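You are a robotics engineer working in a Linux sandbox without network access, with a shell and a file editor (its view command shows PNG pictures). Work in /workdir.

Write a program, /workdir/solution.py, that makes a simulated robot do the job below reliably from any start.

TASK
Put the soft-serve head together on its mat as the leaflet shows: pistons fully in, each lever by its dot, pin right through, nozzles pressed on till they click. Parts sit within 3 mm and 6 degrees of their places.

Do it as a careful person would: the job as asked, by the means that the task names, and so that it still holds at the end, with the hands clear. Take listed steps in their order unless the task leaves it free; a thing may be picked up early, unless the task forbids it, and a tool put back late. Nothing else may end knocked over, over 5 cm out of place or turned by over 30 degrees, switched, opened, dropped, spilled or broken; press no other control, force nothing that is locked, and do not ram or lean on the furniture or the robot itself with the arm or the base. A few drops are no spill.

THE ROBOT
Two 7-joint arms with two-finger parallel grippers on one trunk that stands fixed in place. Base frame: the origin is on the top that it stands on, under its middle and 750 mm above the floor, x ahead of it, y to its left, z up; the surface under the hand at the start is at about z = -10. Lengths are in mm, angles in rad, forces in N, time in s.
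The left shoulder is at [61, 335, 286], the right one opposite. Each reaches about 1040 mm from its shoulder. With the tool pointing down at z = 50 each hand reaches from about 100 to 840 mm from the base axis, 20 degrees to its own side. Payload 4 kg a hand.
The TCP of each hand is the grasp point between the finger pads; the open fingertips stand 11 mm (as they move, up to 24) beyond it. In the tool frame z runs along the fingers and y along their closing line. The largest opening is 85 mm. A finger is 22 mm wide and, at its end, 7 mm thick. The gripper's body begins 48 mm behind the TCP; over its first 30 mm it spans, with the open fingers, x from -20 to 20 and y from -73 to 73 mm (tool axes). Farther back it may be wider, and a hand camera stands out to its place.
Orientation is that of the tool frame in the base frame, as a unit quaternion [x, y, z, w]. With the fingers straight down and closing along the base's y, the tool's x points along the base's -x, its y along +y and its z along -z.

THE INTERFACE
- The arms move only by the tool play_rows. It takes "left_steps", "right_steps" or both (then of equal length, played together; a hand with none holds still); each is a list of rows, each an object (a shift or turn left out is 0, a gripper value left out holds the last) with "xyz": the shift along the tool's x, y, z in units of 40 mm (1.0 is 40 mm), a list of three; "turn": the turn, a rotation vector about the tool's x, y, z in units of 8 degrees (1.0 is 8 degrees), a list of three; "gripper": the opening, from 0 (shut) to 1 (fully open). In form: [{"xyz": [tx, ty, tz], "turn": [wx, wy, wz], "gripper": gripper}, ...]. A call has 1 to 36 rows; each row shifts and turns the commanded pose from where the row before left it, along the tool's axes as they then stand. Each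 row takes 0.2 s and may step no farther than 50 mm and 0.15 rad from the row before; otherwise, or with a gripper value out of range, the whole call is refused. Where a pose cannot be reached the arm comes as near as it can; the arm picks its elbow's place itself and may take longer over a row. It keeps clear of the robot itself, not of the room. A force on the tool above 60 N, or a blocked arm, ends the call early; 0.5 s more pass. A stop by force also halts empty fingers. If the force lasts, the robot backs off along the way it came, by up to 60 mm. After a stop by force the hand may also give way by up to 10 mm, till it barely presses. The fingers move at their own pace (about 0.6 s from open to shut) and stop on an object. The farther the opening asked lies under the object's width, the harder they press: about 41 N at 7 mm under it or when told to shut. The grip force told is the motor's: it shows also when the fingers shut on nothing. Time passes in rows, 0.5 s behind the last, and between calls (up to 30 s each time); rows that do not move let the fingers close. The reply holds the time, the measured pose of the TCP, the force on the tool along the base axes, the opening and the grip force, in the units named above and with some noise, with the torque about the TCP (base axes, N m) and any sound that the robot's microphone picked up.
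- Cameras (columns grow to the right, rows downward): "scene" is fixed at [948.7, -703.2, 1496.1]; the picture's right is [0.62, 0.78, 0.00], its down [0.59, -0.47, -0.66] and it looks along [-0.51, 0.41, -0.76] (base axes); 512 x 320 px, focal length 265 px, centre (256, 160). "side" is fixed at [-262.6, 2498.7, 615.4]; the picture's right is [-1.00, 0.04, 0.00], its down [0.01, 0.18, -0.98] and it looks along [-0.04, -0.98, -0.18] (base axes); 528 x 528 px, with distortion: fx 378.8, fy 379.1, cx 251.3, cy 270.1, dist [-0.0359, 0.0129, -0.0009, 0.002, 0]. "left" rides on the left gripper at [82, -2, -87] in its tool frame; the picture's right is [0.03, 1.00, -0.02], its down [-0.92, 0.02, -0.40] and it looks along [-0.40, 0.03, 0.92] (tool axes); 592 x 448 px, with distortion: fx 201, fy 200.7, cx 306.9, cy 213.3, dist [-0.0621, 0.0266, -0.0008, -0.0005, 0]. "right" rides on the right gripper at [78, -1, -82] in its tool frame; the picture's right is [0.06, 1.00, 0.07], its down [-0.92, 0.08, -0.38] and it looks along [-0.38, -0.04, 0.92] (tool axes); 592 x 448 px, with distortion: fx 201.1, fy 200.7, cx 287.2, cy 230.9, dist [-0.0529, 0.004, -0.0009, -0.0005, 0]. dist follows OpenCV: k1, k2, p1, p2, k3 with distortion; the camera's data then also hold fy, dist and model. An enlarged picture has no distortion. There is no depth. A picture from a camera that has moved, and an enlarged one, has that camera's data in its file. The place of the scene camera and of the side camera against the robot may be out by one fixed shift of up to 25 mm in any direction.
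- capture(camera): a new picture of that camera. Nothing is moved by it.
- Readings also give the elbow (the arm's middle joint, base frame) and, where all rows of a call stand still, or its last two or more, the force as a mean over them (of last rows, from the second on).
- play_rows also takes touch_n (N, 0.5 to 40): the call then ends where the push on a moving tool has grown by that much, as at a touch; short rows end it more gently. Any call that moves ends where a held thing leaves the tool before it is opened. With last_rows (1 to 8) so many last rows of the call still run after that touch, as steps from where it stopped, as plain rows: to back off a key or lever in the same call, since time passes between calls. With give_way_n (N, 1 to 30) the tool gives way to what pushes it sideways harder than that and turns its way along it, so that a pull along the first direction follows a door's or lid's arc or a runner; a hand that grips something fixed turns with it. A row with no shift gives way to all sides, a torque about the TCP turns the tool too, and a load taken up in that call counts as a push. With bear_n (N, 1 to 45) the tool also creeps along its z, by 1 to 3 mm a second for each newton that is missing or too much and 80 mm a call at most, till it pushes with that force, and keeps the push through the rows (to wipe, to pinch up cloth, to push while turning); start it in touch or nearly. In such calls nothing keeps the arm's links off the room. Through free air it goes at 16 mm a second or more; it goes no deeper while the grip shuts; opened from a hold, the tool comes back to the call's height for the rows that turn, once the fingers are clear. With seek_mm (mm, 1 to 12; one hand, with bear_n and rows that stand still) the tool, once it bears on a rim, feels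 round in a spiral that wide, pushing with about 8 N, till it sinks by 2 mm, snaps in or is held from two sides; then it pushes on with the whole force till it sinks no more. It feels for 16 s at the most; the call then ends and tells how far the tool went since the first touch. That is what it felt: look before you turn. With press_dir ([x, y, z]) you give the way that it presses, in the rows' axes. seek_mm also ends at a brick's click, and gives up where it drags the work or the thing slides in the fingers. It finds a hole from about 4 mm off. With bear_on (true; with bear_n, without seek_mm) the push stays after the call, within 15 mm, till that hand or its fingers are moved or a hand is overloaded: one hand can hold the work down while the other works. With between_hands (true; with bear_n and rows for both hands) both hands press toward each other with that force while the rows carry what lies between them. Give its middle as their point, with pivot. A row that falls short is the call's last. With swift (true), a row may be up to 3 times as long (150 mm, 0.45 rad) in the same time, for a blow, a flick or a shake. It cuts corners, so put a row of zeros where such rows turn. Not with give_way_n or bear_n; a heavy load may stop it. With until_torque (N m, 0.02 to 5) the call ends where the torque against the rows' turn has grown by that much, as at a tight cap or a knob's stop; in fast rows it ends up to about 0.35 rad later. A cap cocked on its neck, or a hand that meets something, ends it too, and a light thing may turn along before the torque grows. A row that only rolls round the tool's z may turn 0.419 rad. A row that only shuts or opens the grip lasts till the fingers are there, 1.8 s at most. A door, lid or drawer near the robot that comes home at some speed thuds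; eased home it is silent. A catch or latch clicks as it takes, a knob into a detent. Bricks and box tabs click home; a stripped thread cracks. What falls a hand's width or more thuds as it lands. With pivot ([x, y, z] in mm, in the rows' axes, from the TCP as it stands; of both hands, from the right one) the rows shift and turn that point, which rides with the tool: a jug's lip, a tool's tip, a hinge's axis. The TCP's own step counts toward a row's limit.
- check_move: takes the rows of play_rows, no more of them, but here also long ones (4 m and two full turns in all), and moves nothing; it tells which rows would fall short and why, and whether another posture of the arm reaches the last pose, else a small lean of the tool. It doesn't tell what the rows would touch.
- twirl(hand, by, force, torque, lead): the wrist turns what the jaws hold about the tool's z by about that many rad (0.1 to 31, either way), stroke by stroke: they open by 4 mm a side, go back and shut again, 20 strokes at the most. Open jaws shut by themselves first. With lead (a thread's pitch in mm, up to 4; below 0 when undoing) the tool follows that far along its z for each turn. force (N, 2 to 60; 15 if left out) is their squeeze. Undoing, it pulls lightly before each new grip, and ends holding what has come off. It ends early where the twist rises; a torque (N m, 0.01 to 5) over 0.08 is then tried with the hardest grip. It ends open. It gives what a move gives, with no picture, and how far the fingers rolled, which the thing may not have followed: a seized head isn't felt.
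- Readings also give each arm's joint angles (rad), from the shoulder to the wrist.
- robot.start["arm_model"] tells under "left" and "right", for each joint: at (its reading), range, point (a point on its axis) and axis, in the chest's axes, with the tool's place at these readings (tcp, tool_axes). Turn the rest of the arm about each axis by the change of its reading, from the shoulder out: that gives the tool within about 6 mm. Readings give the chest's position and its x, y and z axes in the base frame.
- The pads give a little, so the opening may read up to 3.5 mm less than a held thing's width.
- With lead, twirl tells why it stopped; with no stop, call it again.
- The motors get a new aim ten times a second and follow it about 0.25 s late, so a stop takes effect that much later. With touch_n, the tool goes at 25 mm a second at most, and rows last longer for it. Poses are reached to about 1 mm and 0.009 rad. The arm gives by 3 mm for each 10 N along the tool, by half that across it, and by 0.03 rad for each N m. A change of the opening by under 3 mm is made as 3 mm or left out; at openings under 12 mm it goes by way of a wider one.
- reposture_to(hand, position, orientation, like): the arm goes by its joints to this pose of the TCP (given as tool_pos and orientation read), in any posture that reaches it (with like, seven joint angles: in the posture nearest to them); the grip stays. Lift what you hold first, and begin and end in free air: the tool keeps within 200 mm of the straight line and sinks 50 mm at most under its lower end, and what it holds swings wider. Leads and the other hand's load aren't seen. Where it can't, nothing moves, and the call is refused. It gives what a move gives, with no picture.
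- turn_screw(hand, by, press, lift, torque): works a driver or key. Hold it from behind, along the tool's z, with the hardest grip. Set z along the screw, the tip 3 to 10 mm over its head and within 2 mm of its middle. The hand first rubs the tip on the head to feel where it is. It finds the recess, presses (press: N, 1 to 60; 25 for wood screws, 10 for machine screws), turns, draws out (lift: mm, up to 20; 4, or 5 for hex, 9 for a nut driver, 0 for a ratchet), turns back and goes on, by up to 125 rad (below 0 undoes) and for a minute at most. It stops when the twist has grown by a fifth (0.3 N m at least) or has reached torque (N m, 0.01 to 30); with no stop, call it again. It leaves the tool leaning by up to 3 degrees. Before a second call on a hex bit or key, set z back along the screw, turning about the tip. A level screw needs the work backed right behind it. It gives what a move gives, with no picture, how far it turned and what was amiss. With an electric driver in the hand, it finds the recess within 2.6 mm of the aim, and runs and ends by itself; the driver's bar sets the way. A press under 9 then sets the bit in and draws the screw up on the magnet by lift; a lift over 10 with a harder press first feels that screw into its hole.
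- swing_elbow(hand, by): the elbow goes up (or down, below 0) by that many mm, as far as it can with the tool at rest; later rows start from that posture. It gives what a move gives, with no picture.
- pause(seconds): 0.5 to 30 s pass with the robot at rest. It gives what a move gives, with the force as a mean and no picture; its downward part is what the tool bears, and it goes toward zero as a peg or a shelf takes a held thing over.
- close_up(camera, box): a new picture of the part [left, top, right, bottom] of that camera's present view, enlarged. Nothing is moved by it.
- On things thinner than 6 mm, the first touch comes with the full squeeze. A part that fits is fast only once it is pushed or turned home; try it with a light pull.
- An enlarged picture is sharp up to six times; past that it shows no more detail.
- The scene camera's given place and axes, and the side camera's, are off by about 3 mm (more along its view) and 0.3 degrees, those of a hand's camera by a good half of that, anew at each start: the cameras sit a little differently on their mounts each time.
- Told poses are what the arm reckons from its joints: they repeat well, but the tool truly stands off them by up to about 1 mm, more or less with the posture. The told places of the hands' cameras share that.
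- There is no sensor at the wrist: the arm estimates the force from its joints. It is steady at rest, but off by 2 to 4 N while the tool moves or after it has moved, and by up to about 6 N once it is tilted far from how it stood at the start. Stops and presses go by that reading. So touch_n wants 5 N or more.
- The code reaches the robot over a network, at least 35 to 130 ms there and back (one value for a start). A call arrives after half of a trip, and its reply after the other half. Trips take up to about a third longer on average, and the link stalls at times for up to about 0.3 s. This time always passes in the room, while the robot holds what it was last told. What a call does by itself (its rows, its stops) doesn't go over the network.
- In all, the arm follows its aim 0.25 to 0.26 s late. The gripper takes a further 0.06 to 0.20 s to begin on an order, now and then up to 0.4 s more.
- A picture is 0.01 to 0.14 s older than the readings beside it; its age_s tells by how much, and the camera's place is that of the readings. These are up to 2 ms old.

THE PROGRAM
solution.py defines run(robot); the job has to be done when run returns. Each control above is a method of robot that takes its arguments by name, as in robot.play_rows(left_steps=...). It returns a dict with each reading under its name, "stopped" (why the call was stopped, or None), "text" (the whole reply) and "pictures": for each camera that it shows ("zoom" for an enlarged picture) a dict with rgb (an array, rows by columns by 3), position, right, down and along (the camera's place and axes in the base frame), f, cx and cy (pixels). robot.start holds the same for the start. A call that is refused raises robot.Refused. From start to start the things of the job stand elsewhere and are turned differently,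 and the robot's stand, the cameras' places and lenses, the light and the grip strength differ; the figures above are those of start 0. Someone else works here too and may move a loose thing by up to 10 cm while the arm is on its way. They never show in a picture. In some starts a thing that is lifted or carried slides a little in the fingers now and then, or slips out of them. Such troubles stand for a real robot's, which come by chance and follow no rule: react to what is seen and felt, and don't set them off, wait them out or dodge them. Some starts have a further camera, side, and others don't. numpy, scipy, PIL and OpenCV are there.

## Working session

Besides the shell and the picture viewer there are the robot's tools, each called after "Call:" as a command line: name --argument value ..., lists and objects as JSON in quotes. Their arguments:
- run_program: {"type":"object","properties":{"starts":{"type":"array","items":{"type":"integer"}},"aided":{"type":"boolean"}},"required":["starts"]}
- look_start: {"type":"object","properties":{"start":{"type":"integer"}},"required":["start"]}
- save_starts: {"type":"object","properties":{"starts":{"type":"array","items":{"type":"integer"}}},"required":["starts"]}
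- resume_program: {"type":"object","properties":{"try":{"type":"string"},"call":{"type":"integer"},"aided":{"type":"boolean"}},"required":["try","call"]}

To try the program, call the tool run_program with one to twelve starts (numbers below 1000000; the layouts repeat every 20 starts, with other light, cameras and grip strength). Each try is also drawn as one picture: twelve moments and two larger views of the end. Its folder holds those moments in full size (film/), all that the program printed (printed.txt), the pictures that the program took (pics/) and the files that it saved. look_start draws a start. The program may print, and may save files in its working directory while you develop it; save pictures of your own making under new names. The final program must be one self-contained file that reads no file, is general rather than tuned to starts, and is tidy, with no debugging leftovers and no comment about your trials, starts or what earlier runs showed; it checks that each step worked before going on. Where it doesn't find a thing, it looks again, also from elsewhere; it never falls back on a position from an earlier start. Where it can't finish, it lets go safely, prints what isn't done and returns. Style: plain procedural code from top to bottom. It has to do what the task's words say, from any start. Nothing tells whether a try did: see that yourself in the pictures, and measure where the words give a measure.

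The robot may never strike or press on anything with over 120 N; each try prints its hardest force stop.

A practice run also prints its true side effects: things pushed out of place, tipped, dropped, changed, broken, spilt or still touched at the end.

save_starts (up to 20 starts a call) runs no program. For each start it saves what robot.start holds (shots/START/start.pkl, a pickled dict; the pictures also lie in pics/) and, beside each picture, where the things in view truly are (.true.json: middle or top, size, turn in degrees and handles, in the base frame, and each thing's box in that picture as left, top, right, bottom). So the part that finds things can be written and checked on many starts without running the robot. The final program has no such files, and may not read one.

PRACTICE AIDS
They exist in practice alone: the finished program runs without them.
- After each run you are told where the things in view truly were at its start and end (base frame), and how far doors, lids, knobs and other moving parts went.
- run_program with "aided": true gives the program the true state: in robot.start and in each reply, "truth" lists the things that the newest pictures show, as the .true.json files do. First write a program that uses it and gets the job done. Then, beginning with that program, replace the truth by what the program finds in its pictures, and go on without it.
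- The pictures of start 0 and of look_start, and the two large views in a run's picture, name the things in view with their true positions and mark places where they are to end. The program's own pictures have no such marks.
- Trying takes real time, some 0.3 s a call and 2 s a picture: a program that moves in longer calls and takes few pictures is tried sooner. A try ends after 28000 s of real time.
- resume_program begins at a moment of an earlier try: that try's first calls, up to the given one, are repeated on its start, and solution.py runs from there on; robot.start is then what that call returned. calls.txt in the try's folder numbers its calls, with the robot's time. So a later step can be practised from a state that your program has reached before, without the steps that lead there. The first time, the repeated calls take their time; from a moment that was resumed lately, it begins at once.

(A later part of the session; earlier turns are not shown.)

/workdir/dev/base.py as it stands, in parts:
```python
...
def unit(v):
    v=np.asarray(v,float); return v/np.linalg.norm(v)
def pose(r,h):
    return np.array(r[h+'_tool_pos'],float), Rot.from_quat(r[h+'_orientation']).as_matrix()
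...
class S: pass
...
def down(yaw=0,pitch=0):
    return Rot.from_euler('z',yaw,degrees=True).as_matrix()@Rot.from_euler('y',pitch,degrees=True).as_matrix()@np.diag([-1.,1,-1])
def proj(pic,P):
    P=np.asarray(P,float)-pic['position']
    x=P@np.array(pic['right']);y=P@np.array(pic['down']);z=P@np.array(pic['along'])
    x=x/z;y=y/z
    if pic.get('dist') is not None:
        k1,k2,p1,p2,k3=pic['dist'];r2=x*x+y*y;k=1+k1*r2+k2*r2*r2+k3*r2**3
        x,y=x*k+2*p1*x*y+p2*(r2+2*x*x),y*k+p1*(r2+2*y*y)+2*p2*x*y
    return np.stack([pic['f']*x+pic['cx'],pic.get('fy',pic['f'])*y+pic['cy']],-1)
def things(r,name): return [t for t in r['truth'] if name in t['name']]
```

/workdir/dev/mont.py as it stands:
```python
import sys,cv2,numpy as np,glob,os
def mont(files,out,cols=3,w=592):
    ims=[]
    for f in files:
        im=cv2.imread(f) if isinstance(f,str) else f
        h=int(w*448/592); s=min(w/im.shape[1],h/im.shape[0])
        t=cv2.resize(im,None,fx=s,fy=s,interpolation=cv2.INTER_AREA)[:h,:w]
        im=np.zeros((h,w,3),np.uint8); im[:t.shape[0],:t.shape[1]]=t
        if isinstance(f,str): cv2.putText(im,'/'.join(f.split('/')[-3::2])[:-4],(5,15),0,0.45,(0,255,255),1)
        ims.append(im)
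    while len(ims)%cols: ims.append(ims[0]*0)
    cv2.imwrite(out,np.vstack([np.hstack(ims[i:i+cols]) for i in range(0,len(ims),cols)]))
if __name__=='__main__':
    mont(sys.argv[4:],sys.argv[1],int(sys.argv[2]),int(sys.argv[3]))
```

```bash
cd /workdir; cat > dev/k0.py <<'E'
import pickle,numpy as np
from scipy.spatial.transform import Rotation as Rot
np.set_printoptions(precision=2,suppress=True,linewidth=150)
for s in (0,7):
  d=pickle.load(open(f'shots/{s}/start.pkl','rb'))
  print(d['chest position'],d['chest axes'],d['left_joint angles'],d['right_joint angles'])
  for h in ('left','right'):
    m=d['arm_model'][h]
    R=np.eye(3);t=np.zeros(3)
    out=[]
    for i in range(7):
        a=np.array(m['axis'][i]);a/=np.linalg.norm(a);p=np.array(m['point'][i])
        out.append(np.r_[R@p+t,R@a])
        Ri=Rot.from_rotvec(-a*m['at'][i]).as_matrix()
        t=t+R@(p-Ri@p);R=R@Ri
    if s==0:print(np.array(out))
    print(R@m['tcp']+t, (R@np.array(m['tool_axes']).T).ravel())
for s in range(20):
  if s!=17:
    d=pickle.load(open(f'shots/{s}/start.pkl','rb'));print(s,d['left_joint angles'],d['right_joint angles'],d['left_orientation'])
E
python3 dev/k0.py
```

```text
[-0.0, 0.0, 285.8] [[1.0, -0.0001, 0.0], [0.0001, 1.0, 0.0], [0.0, 0.0, 1.0]] [0.236, 0.337, 0.686, 1.684, -0.229, 1.203, -2.642] [0.14, 0.483, 0.857, 1.368, -0.361, 1.45, -2.44]
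[[  60.    330.   -128.3     0.      0.     -1.  ]
 [  60.05  335.36    0.     -0.      1.      0.  ]
 [  59.99  341.78  210.42    0.     -0.      1.  ]
 [  59.98  335.36  420.79    0.      1.      0.  ]
 [  59.98  328.98  629.2     0.      0.      1.  ]
 [  60.02  328.84  735.14    0.      1.      0.  ]
 [  60.02  328.64  902.55    0.     -0.      1.  ]]
[  60.02  328.64 1044.65] [-1. -0.  0.  0. -1. -0.  0. -0.  1.]
[[  60.   -330.   -128.3     0.      0.      1.  ]
 [  59.96 -335.35   -0.      0.      1.      0.  ]
 [  59.93 -341.74  210.44   -0.      0.     -1.  ]
 [  59.92 -335.32  420.84    0.      1.      0.  ]
 [  59.92 -328.93  629.31    0.      0.     -1.  ]
 [  59.9  -328.86  735.23   -0.      1.      0.  ]
 [  59.93 -328.62  902.73   -0.      0.     -1.  ]]
[  59.98 -328.6  1044.73] [-1.  0.  0. -0. -1. -0.  0. -0.  1.]
[0.1, 0.1, 285.8] [[1.0, -0.0003, 0.0], [0.0003, 1.0, 0.0], [0.0, 0.0, 1.0]] [0.606, 0.501, -0.134, 0.993, 0.065, 1.651, 2.423] [2.061, -0.536, 1.262, 1.745, 0.506, 1.573, 2.297]
[  59.87  328.67 1044.71] [-1.  0. -0. -0. -1.  0. -0.  0.  1.]
[  60.15 -328.56 1044.66] [-1. -0. -0.  0. -1.  0. -0.  0.  1.]
0 [0.236, 0.337, 0.686, 1.684, -0.229, 1.203, -2.642] [0.14, 0.483, 0.857, 1.368, -0.361, 1.45, -2.44] [-0.004, 1.0, -0.002, 0.0]
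1 [0.058, 0.377, -0.63, 1.477, 0.223, 1.36, 2.442] [-0.702, 0.578, -1.246, 1.511, 0.55, 1.447, 2.578] [0.0, 1.0, 0.0, 0.0]
2 [-0.606, 0.41, -1.082, 1.461, 0.36, 1.485, 2.669] [0.175, 0.415, -0.538, 1.463, 0.215, 1.323, 2.417] [-0.001, 1.0, 0.0, 0.001]
3 [0.557, 0.333, 1.045, 1.422, -0.29, 1.545, -2.667] [0.291, 0.449, -0.428, 1.454, 0.188, 1.279, 2.405] [0.002, 1.0, 0.0, 0.002]
4 [2.18, -0.75, 1.283, 1.58, 0.731, 1.761, 2.314] [0.553, 0.258, -0.223, 1.408, 0.058, 1.482, 2.368] [0.001, 1.0, 0.002, 0.001]
5 [-0.098, 0.319, -0.733, 1.487, 0.213, 1.417, 2.499] [-0.567, 0.595, -1.229, 1.569, 0.567, 1.382, 2.426] [0.001, 1.0, -0.001, 0.0]
6 [0.003, 0.396, -0.688, 1.55, 0.258, 1.288, 2.416] [-0.426, 0.595, -1.129, 1.484, 0.541, 1.401, 2.416] [-0.001, 1.0, 0.0, 0.0]
7 [0.606, 0.501, -0.134, 0.993, 0.065, 1.651, 2.423] [2.061, -0.536, 1.262, 1.745, 0.506, 1.573, 2.297] [0.0, 1.0, 0.0, 0.0]
8 [-0.433, 0.443, -0.885, 1.583, 0.354, 1.281, 2.634] [-0.342, 0.571, -1.047, 1.412, 0.492, 1.435, 2.443] [-0.001, 1.0, -0.001, 0.001]
9 [-0.04, 0.377, -0.672, 1.644, 0.248, 1.206, 2.454] [-0.374, 0.438, -0.843, 1.529, 0.333, 1.325, 2.637] [-0.001, 1.0, -0.001, 0.001]
10 [0.302, 0.164, -0.398, 1.504, 0.061, 1.487, 2.442] [-0.75, 0.677, -1.501, 1.6, 0.679, 1.503, 2.356] [-0.001, 1.0, 0.0, -0.001]
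11 [-0.314, 0.389, -1.014, 1.6, 0.339, 1.34, 2.398] [-0.372, 0.438, -0.848, 1.515, 0.333, 1.339, 2.635] [0.0, 1.0, 0.0, 0.0]
12 [0.192, 0.618, -0.55, 1.126, 0.309, 1.475, 2.457] [-0.791, 0.578, -1.45, 1.539, 0.572, 1.531, 2.478] [0.0, 1.0, 0.0, 0.0]
13 [-0.625, 0.396, -1.374, 1.518, 0.387, 1.545, 2.398] [-0.56, 0.531, -1.201, 1.471, 0.494, 1.473, 2.501] [0.0, 1.0, 0.0, 0.0]
14 [2.025, -0.791, 1.281, 1.799, 0.75, 1.609, 2.321] [-0.044, 0.424, 0.552, 1.339, -0.22, 1.438, -2.559] [0.0, 1.0, 0.0, 0.0]
15 [2.059, -0.665, 1.332, 1.623, 0.648, 1.676, 2.431] [0.297, 0.445, -0.431, 1.419, 0.187, 1.319, 2.405] [0.0, 1.0, 0.0, 0.001]
16 [0.105, 0.55, 0.831, 1.436, -0.408, 1.333, -2.393] [-0.028, 0.473, 0.658, 1.461, -0.291, 1.307, -2.433] [0.0, 1.0, 0.0, 0.0]
18 [-0.065, 0.363, -0.693, 1.628, 0.243, 1.237, 2.464] [-0.518, 0.529, -1.162, 1.456, 0.485, 1.471, 2.501] [0.0, 1.0, 0.0, 0.0]
19 [-0.049, 0.335, -0.661, 1.588, 0.213, 1.292, 2.498] [2.066, -0.543, 1.283, 1.794, 0.518, 1.524, 2.288] [0.0, 1.0, 0.0, 0.0]
```

```bash
cd /workdir; cat >> dev/base.py <<'E'

def rz(a):
    c,s=np.cos(a),np.sin(a);o=np.zeros_like(c)
    return np.stack([np.stack([c,-s,o],-1),np.stack([s,c,o],-1),np.stack([o,o,o+1],-1)],-2)
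def ry(a):
    c,s=np.cos(a),np.sin(a);o=np.zeros_like(c)
    return np.stack([np.stack([c,o,s],-1),np.stack([o,o+1,o],-1),np.stack([-s,o,c],-1)],-2)
def ik(h,p,R,psi=0.):
    sg=1 if h=='left' else -1
    Sh=np.array([60,330*sg,285.8]);W=p-309.5*R[:,2];d=np.linalg.norm(W-Sh);a,b=420.8,314.4
    if d>a+b-3: return None
    u=(W-Sh)/d;up=unit(np.array([0,0,1.])-u*u[2]);sd=np.cross(up,u)
    x=(a*a-b*b+d*d)/(2*d);E=Sh+x*u+np.sqrt(a*a-x*x)*(np.cos(psi)*up+np.sin(psi)*sd)
    e=(E-Sh)/a;f=(W-E)/b
    q1=np.arctan2(e[1],e[0]);q2=np.arccos(e[2]);M=rz(q1)@ry(q2);g=M.T@f
    q3=np.arctan2(g[1],g[0]);q4=np.arccos(g[2]);M=M@rz(q3)@ry(q4)
    N=M.T@R@np.diag([-1.,-1,1])
    q5=np.arctan2(N[1,2],N[0,2]);q6=np.arccos(N[2,2]);q7=np.arctan2(N[2,1],-N[2,0])
    return np.array([-sg*q1,q2,sg*q3,q4,sg*q5,q6,sg*q7])
def repo(robot,h,p,R,psi=0.):
    p=np.array(p,float);q=ik(h,p,R,psi)
    if q is None: print('no ik',p); return None
    t0=S.r['time_s']
    try: S.r=robot.reposture_to(hand=h,position=p.tolist(),orientation=Rot.from_matrix(R).as_quat().tolist(),like=q.tolist())
    except robot.Refused as e:
        print('refused',np.round(p),np.round(q,2),e); return None
    p1,R1=pose(S.r,h)
    print('repo',h,np.round(p),'err',np.round(p1-p,1),np.round(Rot.from_matrix(R.T@R1).as_rotvec(),3),S.r['stopped'],np.round(q,2),S.r[h+'_joint angles'],'dt',round(S.r['time_s']-t0,1))
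    return S.r
def cam_in_tool(r,h):
    p,R=pose(r,h);c=r['pictures'][h]
    return R.T@(c['position']-p),R.T@np.stack([c['right'],c['down'],c['along']],1)
def aim(robot,h,R,target,dist,up=0.25):
    cp,cR=cam_in_tool(robot.start,h)
    d=R@cR@unit([0,-up,1])
    return np.array(target,float)-d*dist-R@cp
def zoom_on(robot,h,P,rad):
    cp,cR=cam_in_tool(robot.start,h);p,R=pose(S.r,h);A=R@cR
    pic=dict(robot.start['pictures'][h],position=p+R@cp,right=A[:,0],down=A[:,1],along=A[:,2])
    P=np.array(P,float)
    c=proj(pic,P+rad*np.r_[np.eye(3),-np.eye(3)]@A.T);lo=c.min(0);hi=c.max(0);c=(lo+hi)/2
    w=min(295,max(50,(hi[0]-lo[0])/2,(hi[1]-lo[1])/2*592/448));hh=w*448/592
    cx=np.clip(c[0],w,592-w); cy=np.clip(c[1],hh,448-hh)
    r=robot.close_up(camera=h,box=[int(cx-w),int(cy-hh),int(cx+w),int(cy+hh)])
    z=r['pictures']['zoom'];z['tool']=pose(r,h);z['hand']=h;z['gap']=r[h+'_finger_gap']
    return z
def tool(yaw,tilt=0,toward=0):
    """camera stands toward azimuth yaw; tool leans (wrist moves) by tilt toward azimuth toward"""
    t=np.radians(toward)
    return Rot.from_rotvec(np.radians(tilt)*np.array([-np.sin(t),np.cos(t),0])).as_matrix()@down(yaw+180)
E
cat > dev/e1.py <<'E'
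def run(robot):
    S.r=robot.start; r0=S.r
    out={}
    B=np.array(things(r0,'block')[0]['centre'])
    repo(robot,'left',[450,450,300],tool(0))
    repo(robot,'right',[470,-300,300],tool(-90))
    repo(robot,'right',[440,0,350],tool(-90,10,0))
    robot.capture(camera='right')
    L=np.array(things(r0,'leaflet')[0]['centre'])
    out['leaf']=[zoom_on(robot,'right',L+[dx+dy*-0.15,dy,dz],75) for dx,dz in((0,50),(50,-40)) for dy in(-130,0,130)]
    out['block']=[]
    for yaw,tilt,tw in((-90,40,-90),(0,25,0),(-45,30,-45),(-135,20,-135),(0,20,180),(-90,0,0),(90,0,0)):
        R=tool(yaw,tilt,tw)
        if repo(robot,'right',aim(robot,'right',R,B,230),R): 
            robot.pause(seconds=0.5);out['block'].append(zoom_on(robot,'right',B,80))
    repo(robot,'right',[470,-400,300],tool(0))
    for yaw,tilt,tw in((90,40,90),(45,30,45),(135,20,135)):
        R=tool(yaw,tilt,tw)
        if repo(robot,'left',aim(robot,'left',R,B,230),R): 
            robot.pause(seconds=0.5);out['block'].append(zoom_on(robot,'left',B,80))
    pickle.dump(out,open('out.pkl','wb'))
E
cat dev/base.py dev/e1.py > solution.py
```

```text
(no output)
```

Call:
run_program --starts '[1]' --aided true

```text
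start 1: the program crashed; ended at 23 s after 5 calls; force stops 0; side effects: none; picture: runs/005_start1/film.png
truly, at the start (base frame, mm): piston middle [608.0, 169.0, 25.0], turned 161.0 degrees; piston middle [542.0, 191.0, 25.0], turned 161.0 degrees; piston middle [476.0, 213.0, 25.0], turned 161.0 degrees; pivot pin middle [573.0, 286.0, 25.0], turned -109.0 degrees; brown lever middle [445.0, -389.0, 14.0], turned -14.0 degrees; yellow lever middle [645.0, -474.0, 16.0], turned -118.0 degrees; pink lever middle [578.0, -493.0, 57.0], turned 147.0 degrees; air bleed stopper middle [471.0, -455.0, 25.0], turned 33.0 degrees; air bleed stopper middle [591.0, -421.0, 25.0], turned -22.0 degrees; star nozzle middle [652.0, -351.0, 26.0], turned -99.0 degrees; star nozzle middle [586.0, -340.0, 26.0], turned 167.0 degrees; star nozzle middle [513.0, -325.0, 26.0], turned 79.0 degrees; lever drying board middle [570.0, -399.0, 18.0], turned 77.0 degrees; soft-serve head leaflet middle [267.0, -54.0, 132.0], turned 99.0 degrees; piston drying board middle [552.0, 222.0, 13.0], turned 71.0 degrees; dispenser block middle [551.0, -119.0, 38.0], turned 1.0 degrees
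truly, at the end (base frame, mm): piston middle [608.0, 169.0, 25.0], turned 161.0 degrees; piston middle [542.0, 191.0, 25.0], turned 161.0 degrees; piston middle [476.0, 213.0, 25.0], turned 161.0 degrees; pivot pin middle [573.0, 286.0, 25.0], turned -109.0 degrees; brown lever middle [445.0, -389.0, 14.0], turned -14.0 degrees; yellow lever middle [645.0, -474.0, 16.0], turned -118.0 degrees; pink lever middle [578.0, -493.0, 57.0], turned 147.0 degrees; air bleed stopper middle [471.0, -455.0, 25.0], turned 33.0 degrees; air bleed stopper middle [591.0, -421.0, 25.0], turned -22.0 degrees; star nozzle middle [652.0, -351.0, 26.0], turned -99.0 degrees; star nozzle middle [586.0, -340.0, 26.0], turned 167.0 degrees; star nozzle middle [513.0, -325.0, 26.0], turned 79.0 degrees; soft-serve head leaflet middle [267.0, -54.0, 132.0], turned 99.0 degrees; dispenser block middle [551.0, -119.0, 38.0], turned 1.0 degrees; rubber bar mat middle [551.0, -99.0, 3.0], turned 91.0 degrees; piston drying board middle [552.0, 222.0, 13.0], turned 71.0 degrees
repo left [450. 450. 300.] err [-0.6  0.  -0.1] [-0.    -0.002 -0.   ] None [-0.3   0.25 -0.    1.59  0.    1.3   0.3 ] [-0.279, 0.251, 0.03, 1.59, -0.007, 1.304, 0.309] dt 7.0
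repo right [ 470. -300.  300.] err [-0.4  0.  -0.2] [-0.001 -0.001 -0.006] None [ 0.07  0.26  0.    1.58 -0.    1.3  -1.64] [0.052, 0.26, -0.021, 1.578, 0.003, 1.304, -1.639] dt 12.9
repo right [440.   0. 350.] err [-0.4  0.8 -0.2] [-0.001 -0.     0.001] None [ 0.65  0.58 -0.    0.93 -0.11  1.76 -2.23] [0.642, 0.583, -0.016, 0.934, -0.099, 1.763, -2.239] dt 2.5
Traceback (most recent call last):
  File "solution.py", line 95, in run
    out['leaf']=[zoom_on(robot,'right',L+[dx+dy*-0.15,dy,dz],75) for dx,dz in((0,50),(50,-40)) for dy in(-130,0,130)]
                 ~~~~~~~^^^^^^^^^^^^^^^^^^^^^^^^^^^^^^^^^^^^^^^^
  File "solution.py", line 80, in zoom_on
    z=r['pictures']['zoom'];z['tool']=pose(r,h);z['hand']=h;z['gap']=r[h+'_finger_gap']
                                      ~~~~^^^^^
  File "solution.py", line 7, in pose
    return np.array(r[h+'_tool_pos'],float), Rot.from_quat(r[h+'_orientation']).as_matrix()
                    ~^^^^^^^^^^^^^^^
KeyError: 'right_tool_pos'
```

```bash
cd /workdir; sed -i "s/z\['tool'\]=pose(r,h);z\['hand'\]=h;z\['gap'\]=r\[/z['tool']=pose(S.r,h);z['hand']=h;z['truth']=r.get('truth');z['gap']=S.r[/" dev/base.py; cat dev/base.py dev/e1.py > solution.py
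```

```text
(no output)
```

Call:
run_program --starts '[1]' --aided true

```text
start 1: the program ran to its end; ended at 88 s after 41 calls; force stops 0; side effects: none; picture: runs/006_start1/film.png
truly, at the start (base frame, mm): piston middle [608.0, 169.0, 25.0], turned 161.0 degrees; piston middle [542.0, 191.0, 25.0], turned 161.0 degrees; piston middle [476.0, 213.0, 25.0], turned 161.0 degrees; pivot pin middle [573.0, 286.0, 25.0], turned -109.0 degrees; brown lever middle [445.0, -389.0, 14.0], turned -14.0 degrees; yellow lever middle [645.0, -474.0, 16.0], turned -118.0 degrees; pink lever middle [578.0, -493.0, 57.0], turned 147.0 degrees; air bleed stopper middle [471.0, -455.0, 25.0], turned 33.0 degrees; air bleed stopper middle [591.0, -421.0, 25.0], turned -22.0 degrees; star nozzle middle [652.0, -351.0, 26.0], turned -99.0 degrees; star nozzle middle [586.0, -340.0, 26.0], turned 167.0 degrees; star nozzle middle [513.0, -325.0, 26.0], turned 79.0 degrees; lever drying board middle [570.0, -399.0, 18.0], turned 77.0 degrees; soft-serve head leaflet middle [267.0, -54.0, 132.0], turned 99.0 degrees; piston drying board middle [552.0, 222.0, 13.0], turned 71.0 degrees; dispenser block middle [551.0, -119.0, 38.0], turned 1.0 degrees
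truly, at the end (base frame, mm): piston middle [608.0, 169.0, 25.0], turned 161.0 degrees; piston middle [542.0, 191.0, 25.0], turned 161.0 degrees; piston middle [476.0, 213.0, 25.0], turned 161.0 degrees; pivot pin middle [573.0, 286.0, 25.0], turned -109.0 degrees; brown lever middle [445.0, -389.0, 14.0], turned -14.0 degrees; yellow lever middle [645.0, -474.0, 16.0], turned -118.0 degrees; pink lever middle [578.0, -493.0, 57.0], turned 147.0 degrees; air bleed stopper middle [471.0, -455.0, 25.0], turned 33.0 degrees; air bleed stopper middle [591.0, -421.0, 25.0], turned -22.0 degrees; star nozzle middle [652.0, -351.0, 26.0], turned -99.0 degrees; star nozzle middle [586.0, -340.0, 26.0], turned 167.0 degrees; star nozzle middle [513.0, -325.0, 26.0], turned 79.0 degrees; dispenser block middle [551.0, -119.0, 38.0], turned 1.0 degrees; rubber bar mat middle [551.0, -99.0, 3.0], turned 91.0 degrees; soft-serve head leaflet middle [267.0, -54.0, 132.0], turned 99.0 degrees; lever drying board middle [570.0, -399.0, 18.0], turned 77.0 degrees
-0.6  0.  -0.1] [-0.    -0.002 -0.   ] None [-0.3   0.25 -0.    1.59  0.    1.3   0.3 ] [-0.279, 0.251, 0.03, 1.59, -0.007, 1.304, 0.309] dt 7.0
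repo right [ 470. -300.  300.] err [-0.4  0.  -0.2] [-0.001 -0.001 -0.006] None [ 0.07  0.26  0.    1.58 -0.    1.3  -1.64] [0.052, 0.26, -0.021, 1.578, 0.003, 1.304, -1.639] dt 12.9
repo right [440.   0. 350.] err [-0.4  0.8 -0.2] [-0.001 -0.     0.001] None [ 0.65  0.58 -0.    0.93 -0.11  1.76 -2.23] [0.642, 0.583, -0.016, 0.934, -0.099, 1.763, -2.239] dt 2.5
repo right [ 552. -193.  155.] err [0.3 0.2 0.5] [-0.002 -0.005 -0.002] None [-0.12  0.69 -0.    1.64 -0.81  1.08 -0.95] [-0.136, 0.696, -0.012, 1.637, -0.803, 1.082, -0.949] dt 5.1
repo right [ 592. -118.  170.] err [-0.1  0.5  0.1] [-0.002 -0.001  0.002] None [ 0.31  1.14  0.    0.47 -0.14  1.95 -0.33] [0.311, 1.141, 0.01, 0.464, -0.148, 1.955, -0.332] dt 4.9
repo right [ 589. -155.  166.] err [ 0.4 -0.1  0.2] [ 0.003 -0.     0.002] None [ 0.1   0.95 -0.    0.93 -0.4   1.61 -0.83] [0.096, 0.951, -0.005, 0.932, -0.396, 1.604, -0.833] dt 3.6
repo right [ 531. -141.  173.] err [ 0.6  0.  -0.1] [ 0.001  0.004 -0.002] None [ 0.28  0.43  0.    1.85 -0.31  0.58 -2.4 ] [0.311, 0.428, 0.042, 1.852, -0.333, 0.585, -2.377] dt 6.4
repo right [ 486. -118.  161.] err [ 0.2  0.2 -0.2] [0.004 0.001 0.001] None [ 0.59  0.4   0.    1.96  0.39  0.52 -0.9 ] [0.581, 0.396, 0.002, 1.962, 0.38, 0.518, -0.888] dt 6.3
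repo right [ 552. -100.  175.] err [ 0.4  0.  -0.4] [ 0.     0.006 -0.003] None [ 0.44  0.66 -0.    1.35  0.    1.13 -2.01] [0.45, 0.663, 0.026, 1.342, -0.014, 1.138, -1.991] dt 5.2
repo right [ 550. -138.  175.] err [ 0.3  0.2 -0.1] [-0.003  0.     0.006] None [ 0.37  0.62  0.    1.42 -0.    1.1   1.2 ] [0.363, 0.623, -0.017, 1.421, 0.012, 1.094, 1.183] dt 11.1
repo right [ 470. -400.  300.] err [-0.4 -0.4  0.4] [0.    0.006 0.004] None [-0.17  0.27  0.    1.56 -0.    1.31  0.17] [-0.168, 0.267, 0.009, 1.567, -0.003, 1.304, 0.175] dt 4.9
repo left [560. -55. 171.] err [-0.5  0.1 -0.2] [-0.002 -0.     0.002] None [ 0.36  0.73  0.    1.48 -0.9   0.88 -1.34] [0.342, 0.735, -0.021, 1.485, -0.89, 0.864, -1.344] dt 5.5
repo left [585. -97. 181.] err [-0.5 -0.4 -0.3] [0.004 0.002 0.001] None [ 0.46  1.22  0.    0.28 -0.51  1.78 -1.32] [0.466, 1.229, 0.023, 0.272, -0.525, 1.794, -1.319] dt 5.0
repo left [ 547. -103.  185.] err [-0.1 -0.1 -0.2] [-0.004 -0.002  0.002] None [ 0.72  0.68 -0.    1.35 -0.03  0.77 -3.05] [0.731, 0.674, 0.031, 1.353, -0.061, 0.764, -3.028] dt 6.9
```

```bash
cd /workdir; d=$(ls -d runs/* | tail -1); f=$(ls $d/pics/*zoom.png); python3 dev/mont.py v/a.png 3 592 $(echo "$f" | head -6);  python3 dev/mont.py v/b.png 3 592 $(echo "$f" | tail -n +7 | head -12); ls $d
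```

```text
calls.txt
film
film.png
out.pkl
pics
printed.txt
solution.py
```

View /workdir/v/a.png

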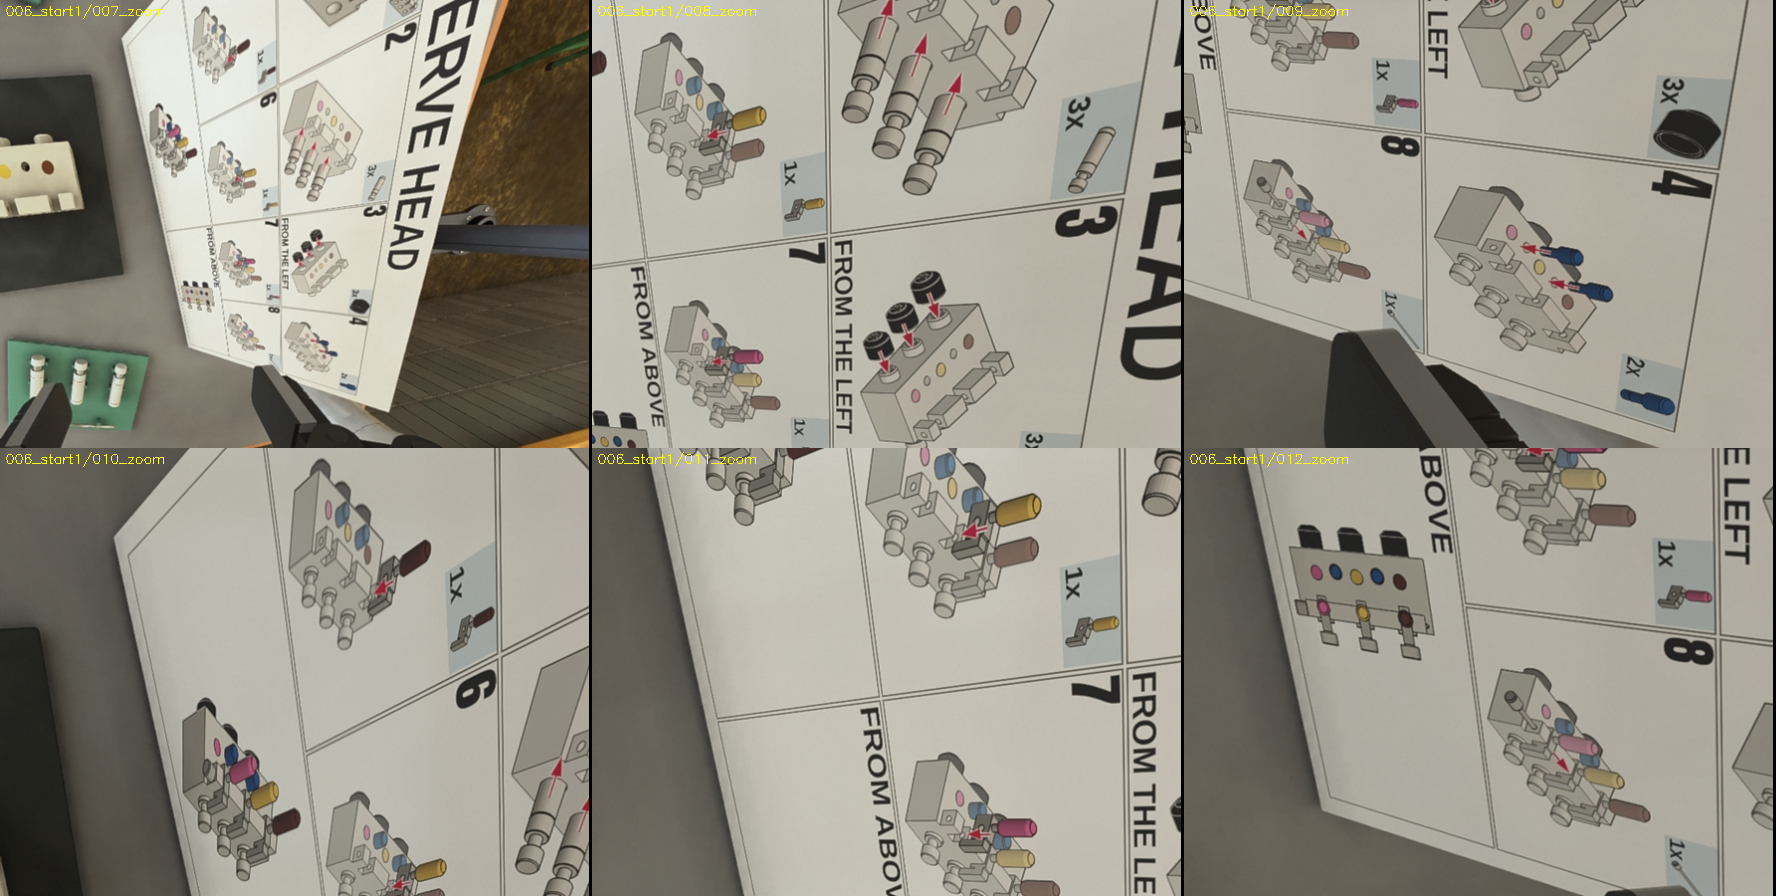

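View /workdir/v/b.png

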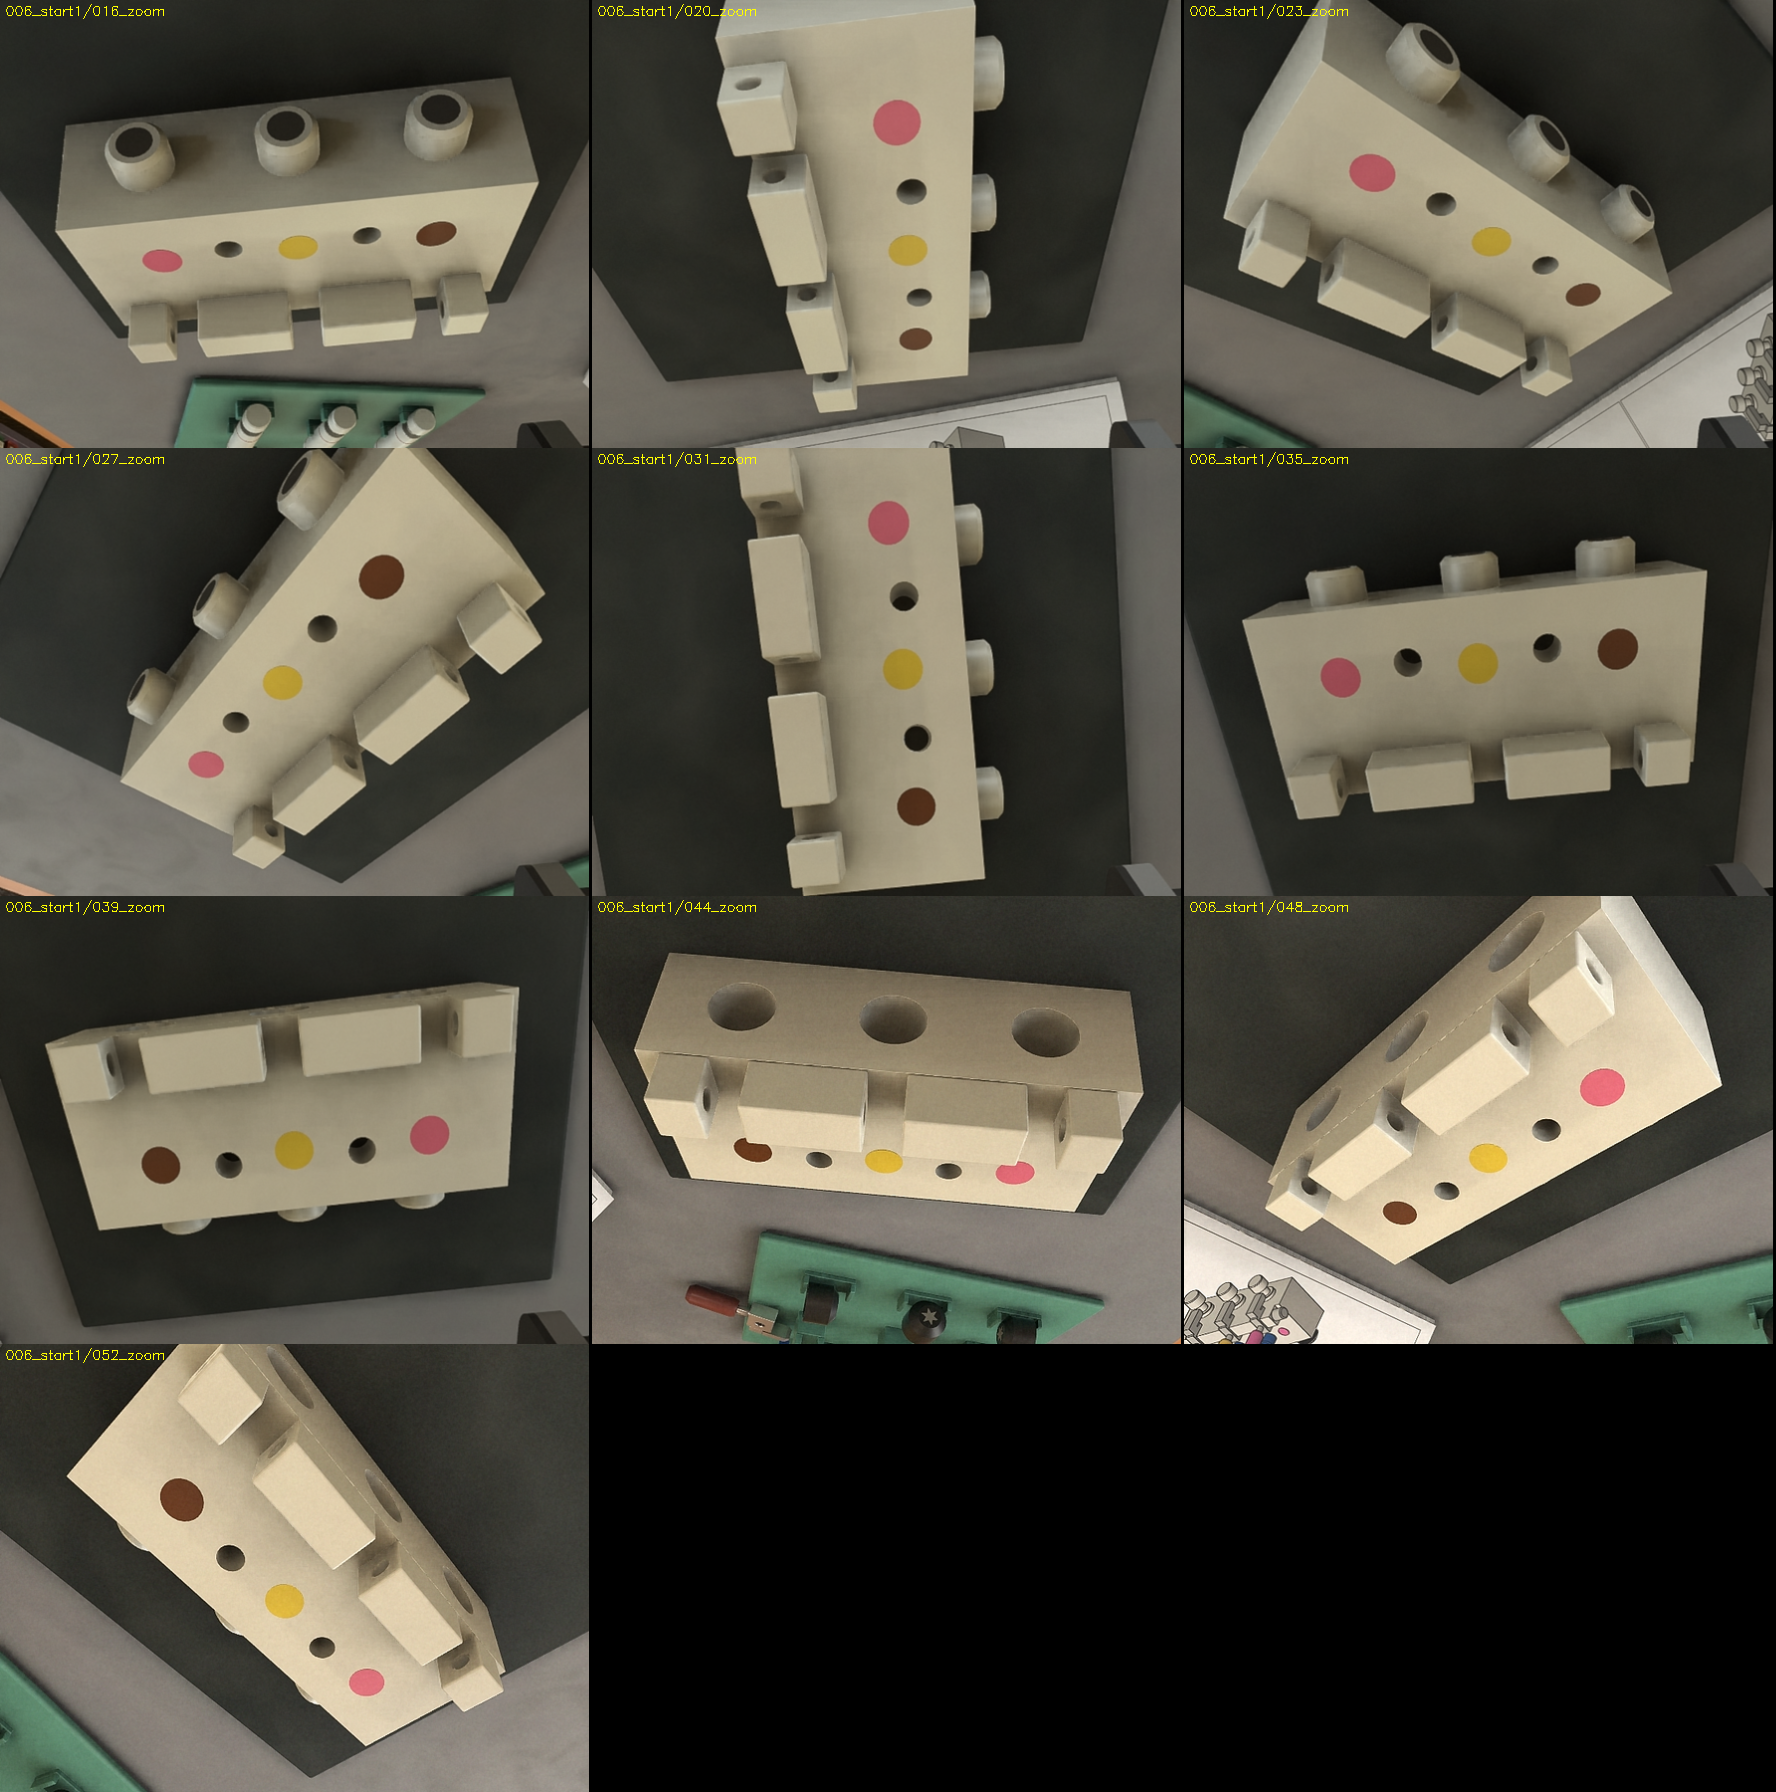

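```bash
cd /workdir; cp runs/006_start1/out.pkl dev/blk1.pkl; cat > dev/e1.py <<'E'
def run(robot):
    S.r=robot.start; r0=S.r
    out={'truth':r0['truth']}
    def add(k,z): out.setdefault(k,[]).append(z)
    B=np.array(things(r0,'block')[0]['centre'])
    repo(robot,'left',[450,450,300],tool(0))
    repo(robot,'right',[470,-300,300],tool(-90))
    C=np.array(things(r0,'lever drying')[0]['centre'])
    for yaw,tilt,tw in((-90,30,-90),(0,15,0),(0,25,180),(90,15,90)):
        R=tool(yaw,tilt,tw)
        if repo(robot,'right',aim(robot,'right',R,C,250),R): 
            S.r=robot.pause(seconds=0.5);add('lboard',zoom_on(robot,'right',C,140))
            for i,t in enumerate(things(r0,' lever')): add(t['name'],zoom_on(robot,'right',t['centre'],50))
            for i,t in enumerate(things(r0,'stopper')[:1]+things(r0,'nozzle')[:2]): add(t['name']+str(i),zoom_on(robot,'right',t['centre'],40))
    for yaw,tilt,tw in((-90,40,-90),(-45,20,-45),(-135,20,-135),(0,20,180),(90,0,0)):
        R=tool(yaw,tilt,tw)
        if repo(robot,'right',aim(robot,'right',R,B,230),R): 
            S.r=robot.pause(seconds=0.5);add('block',zoom_on(robot,'right',B,95))
    repo(robot,'right',[470,-300,300],tool(0))
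    for yaw,tilt,tw in((90,40,90),(45,20,45),(135,20,135),(0,20,180),(-90,0,0)):
        R=tool(yaw,tilt,tw)
        if repo(robot,'left',aim(robot,'left',R,B,230),R): 
            S.r=robot.pause(seconds=0.5);add('block',zoom_on(robot,'left',B,95))
    P=[t for t in r0['truth'] if t['name']=='piston'];pin=things(r0,'pivot')[0]
    C=np.array(P[1]['centre'])*0.67+0.33*np.array(pin['centre'])
    for yaw,tilt,tw in((90,25,90),(0,0,0),(0,40,180),(-90,15,-90)):
        R=tool(yaw,tilt,tw)
        if repo(robot,'left',aim(robot,'left',R,C,230),R): 
            S.r=robot.pause(seconds=0.5);add('pboard',zoom_on(robot,'left',C,140))
            add('piston',zoom_on(robot,'left',P[1]['centre'],55));add('pin',zoom_on(robot,'left',pin['centre'],90))
    repo(robot,'left',[640,230,260],tool(90,55,90))
    repo(robot,'right',[600,-60,250],tool(-90,0,0))
    for g in (1,0.5,0.2,0):
        S.r=robot.play_rows(right_steps=[{'gripper':g}]);print(g,S.r['right_finger_gap'])
        z=zoom_on(robot,'left',[600,-60,330],110);z['other']=pose(S.r,'right');z['gap']=S.r['right_finger_gap'];add('grip',z)
        add('own',zoom_on(robot,'right',[600,-60,250],40))
    repo(robot,'right',[600,-60,250],tool(0,0,0))
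    z=zoom_on(robot,'left',[600,-60,350],130);z['other']=pose(S.r,'right');z['gap']=S.r['right_finger_gap'];add('grip',z)
    pickle.dump(out,open('out.pkl','wb'))
E
cat dev/base.py dev/e1.py | sed "s/^    print('repo'.*/    pass/" > solution.py
```

```text
(no output)
```

Call:
run_program --starts '[1,18]' --aided true

```text
start 1: the program ran to its end; ended at 154 s after 101 calls; force stops 0; side effects: none; picture: runs/007_start1/film.png
truly, at the start (base frame, mm): piston middle [608.0, 169.0, 25.0], turned 161.0 degrees; piston middle [542.0, 191.0, 25.0], turned 161.0 degrees; piston middle [476.0, 213.0, 25.0], turned 161.0 degrees; pivot pin middle [573.0, 286.0, 25.0], turned -109.0 degrees; brown lever middle [445.0, -389.0, 14.0], turned -14.0 degrees; yellow lever middle [645.0, -474.0, 16.0], turned -118.0 degrees; pink lever middle [578.0, -493.0, 57.0], turned 147.0 degrees; air bleed stopper middle [471.0, -455.0, 25.0], turned 33.0 degrees; air bleed stopper middle [591.0, -421.0, 25.0], turned -22.0 degrees; star nozzle middle [652.0, -351.0, 26.0], turned -99.0 degrees; star nozzle middle [586.0, -340.0, 26.0], turned 167.0 degrees; star nozzle middle [513.0, -325.0, 26.0], turned 79.0 degrees; lever drying board middle [570.0, -399.0, 18.0], turned 77.0 degrees; soft-serve head leaflet middle [267.0, -54.0, 132.0], turned 99.0 degrees; piston drying board middle [552.0, 222.0, 13.0], turned 71.0 degrees; dispenser block middle [551.0, -119.0, 38.0], turned 1.0 degrees
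truly, at the end (base frame, mm): piston middle [608.0, 169.0, 25.0], turned 161.0 degrees; piston middle [542.0, 191.0, 25.0], turned 161.0 degrees; piston middle [476.0, 213.0, 25.0], turned 161.0 degrees; pivot pin middle [573.0, 286.0, 25.0], turned -109.0 degrees; brown lever middle [445.0, -389.0, 14.0], turned -14.0 degrees; yellow lever middle [645.0, -474.0, 16.0], turned -118.0 degrees; pink lever middle [578.0, -493.0, 57.0], turned 147.0 degrees; air bleed stopper middle [471.0, -455.0, 25.0], turned 33.0 degrees; air bleed stopper middle [591.0, -421.0, 25.0], turned -22.0 degrees; star nozzle middle [652.0, -351.0, 26.0], turned -99.0 degrees; star nozzle middle [586.0, -340.0, 26.0], turned 167.0 degrees; star nozzle middle [513.0, -325.0, 26.0], turned 79.0 degrees; dispenser block middle [551.0, -119.0, 38.0], turned 1.0 degrees; rubber bar mat middle [551.0, -99.0, 3.0], turned 91.0 degrees; piston drying board middle [552.0, 222.0, 13.0], turned 71.0 degrees; soft-serve head leaflet middle [267.0, -54.0, 132.0], turned 99.0 degrees
refused [432. 214. 111.] [ 0.59  0.46 -0.    2.61  2.5   0.65 -3.08] it found no way there; nothing moved
1 85.2
0.5 42.4
0.2 16.4
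0 0.0

start 18: the program crashed; ended at 20 s after 2 calls; force stops 0; side effects: none; picture: runs/007_start18/film.png
truly, at the start (base frame, mm): piston middle [745.0, 187.0, 22.0], turned -156.0 degrees; piston middle [672.0, 154.0, 22.0], turned -156.0 degrees; piston middle [600.0, 121.0, 22.0], turned -156.0 degrees; pivot pin middle [624.0, 257.0, 23.0], turned -66.0 degrees; brown lever middle [625.0, -378.0, 13.0], turned -10.0 degrees; yellow lever middle [801.0, -439.0, 10.0], turned 166.0 degrees; pink lever middle [707.0, -386.0, 27.0], turned 142.0 degrees; air bleed stopper middle [532.0, -420.0, 23.0], turned 47.0 degrees; air bleed stopper middle [719.0, -461.0, 23.0], turned 166.0 degrees; star nozzle middle [755.0, -343.0, 24.0], turned -73.0 degrees; star nozzle middle [675.0, -325.0, 24.0], turned -15.0 degrees; star nozzle middle [598.0, -305.0, 24.0], turned -14.0 degrees; soft-serve head leaflet middle [353.0, -172.0, 127.0], turned 88.0 degrees; dispenser block middle [628.0, -124.0, 36.0], turned 0.0 degrees; piston drying board middle [657.0, 187.0, 9.0], turned 114.0 degrees; rubber bar mat middle [628.0, -105.0, -3.0], turned 90.0 degrees
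truly, at the end (base frame, mm): piston middle [745.0, 187.0, 22.0], turned -156.0 degrees; piston middle [672.0, 154.0, 22.0], turned -156.0 degrees; piston middle [600.0, 121.0, 22.0], turned -156.0 degrees; pivot pin middle [624.0, 257.0, 23.0], turned -66.0 degrees; brown lever middle [625.0, -378.0, 13.0], turned -10.0 degrees; yellow lever middle [801.0, -439.0, 10.0], turned 166.0 degrees; pink lever middle [707.0, -386.0, 27.0], turned 142.0 degrees; air bleed stopper middle [532.0, -420.0, 23.0], turned 47.0 degrees; air bleed stopper middle [719.0, -461.0, 23.0], turned 166.0 degrees; star nozzle middle [755.0, -343.0, 24.0], turned -73.0 degrees; star nozzle middle [675.0, -325.0, 24.0], turned -15.0 degrees; star nozzle middle [598.0, -305.0, 24.0], turned -14.0 degrees; soft-serve head leaflet middle [353.0, -172.0, 127.0], turned 88.0 degrees; tea cup middle [159.0, 648.0, 209.0], turned 120.0 degrees; dispenser block middle [628.0, -124.0, 36.0], turned 0.0 degrees; lever drying board middle [661.0, -394.0, 15.0], turned 76.0 degrees
Traceback (most recent call last):
  File "solution.py", line 93, in run
    C=np.array(things(r0,'lever drying')[0]['centre'])
               ~~~~~~~~~~~~~~~~~~~~~~~~~^^^
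IndexError: list index out of range
```

```bash
cd /workdir; cp runs/007_start1/out.pkl dev/g1.pkl; sed -i "s/C=np.array(things(r0,'lever drying')\[0\]\['centre'\])/C=np.array([661,-394,15.])/" dev/e1.py; cat dev/base.py dev/e1.py | sed "s/^    print('repo'.*/    pass/" > solution.py; cat > dev/sh.py <<'E'
import pickle,sys,cv2
sys.path.insert(0,'/workdir/dev')
from mont import mont
d=pickle.load(open(sys.argv[1],'rb'))
ims=[]
for k in sys.argv[4:]:
    for i,z in enumerate(d[k]):
        im=z['rgb'][:,:,::-1].copy();cv2.putText(im,f'{k} {i}',(5,15),0,0.5,(0,255,255),1);ims.append(im)
mont(ims,'/workdir/v/a.png',int(sys.argv[2]),int(sys.argv[3]))
E
python3 dev/sh.py dev/g1.pkl 4 500 lboard "brown lever" "pink lever" "air bleed stopper0"
```

```text
(no output)
```

Call:
run_program --starts '[18]' --aided true

```text
start 18: the program ran to its end; ended at 162 s after 99 calls; force stops 0; side effects: none; picture: runs/008_start18/film.png
truly, at the start (base frame, mm): piston middle [745.0, 187.0, 22.0], turned -156.0 degrees; piston middle [672.0, 154.0, 22.0], turned -156.0 degrees; piston middle [600.0, 121.0, 22.0], turned -156.0 degrees; pivot pin middle [624.0, 257.0, 23.0], turned -66.0 degrees; brown lever middle [625.0, -378.0, 13.0], turned -10.0 degrees; yellow lever middle [801.0, -439.0, 10.0], turned 166.0 degrees; pink lever middle [707.0, -386.0, 27.0], turned 142.0 degrees; air bleed stopper middle [532.0, -420.0, 23.0], turned 47.0 degrees; air bleed stopper middle [719.0, -461.0, 23.0], turned 166.0 degrees; star nozzle middle [755.0, -343.0, 24.0], turned -73.0 degrees; star nozzle middle [675.0, -325.0, 24.0], turned -15.0 degrees; star nozzle middle [598.0, -305.0, 24.0], turned -14.0 degrees; soft-serve head leaflet middle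 [353.0, -172.0, 127.0], turned 88.0 degrees; dispenser block middle [628.0, -124.0, 36.0], turned 0.0 degrees; piston drying board middle [657.0, 187.0, 9.0], turned 114.0 degrees; rubber bar mat middle [628.0, -105.0, -3.0], turned 90.0 degrees
truly, at the end (base frame, mm): piston middle [745.0, 187.0, 22.0], turned -156.0 degrees; piston middle [672.0, 154.0, 22.0], turned -156.0 degrees; piston middle [600.0, 121.0, 22.0], turned -156.0 degrees; pivot pin middle [624.0, 257.0, 23.0], turned -66.0 degrees; brown lever middle [625.0, -378.0, 13.0], turned -10.0 degrees; yellow lever middle [801.0, -439.0, 10.0], turned 166.0 degrees; pink lever middle [707.0, -386.0, 27.0], turned 142.0 degrees; air bleed stopper middle [532.0, -420.0, 23.0], turned 47.0 degrees; air bleed stopper middle [719.0, -461.0, 23.0], turned 166.0 degrees; star nozzle middle [755.0, -343.0, 24.0], turned -73.0 degrees; star nozzle middle [675.0, -325.0, 24.0], turned -15.0 degrees; star nozzle middle [598.0, -305.0, 24.0], turned -14.0 degrees; dispenser block middle [628.0, -124.0, 36.0], turned 0.0 degrees; rubber bar mat middle [628.0, -105.0, -3.0], turned 90.0 degrees; piston drying board middle [657.0, 187.0, 9.0], turned 114.0 degrees; soft-serve head leaflet middle [353.0, -172.0, 127.0], turned 88.0 degrees
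no ik [ 648.30797772 -104.90428513  171.19711085]
no ik [ 627.14280072 -103.94216152  172.5733041 ]
1 85.2
0.5 42.7
0.2 16.8
0 0.0
```

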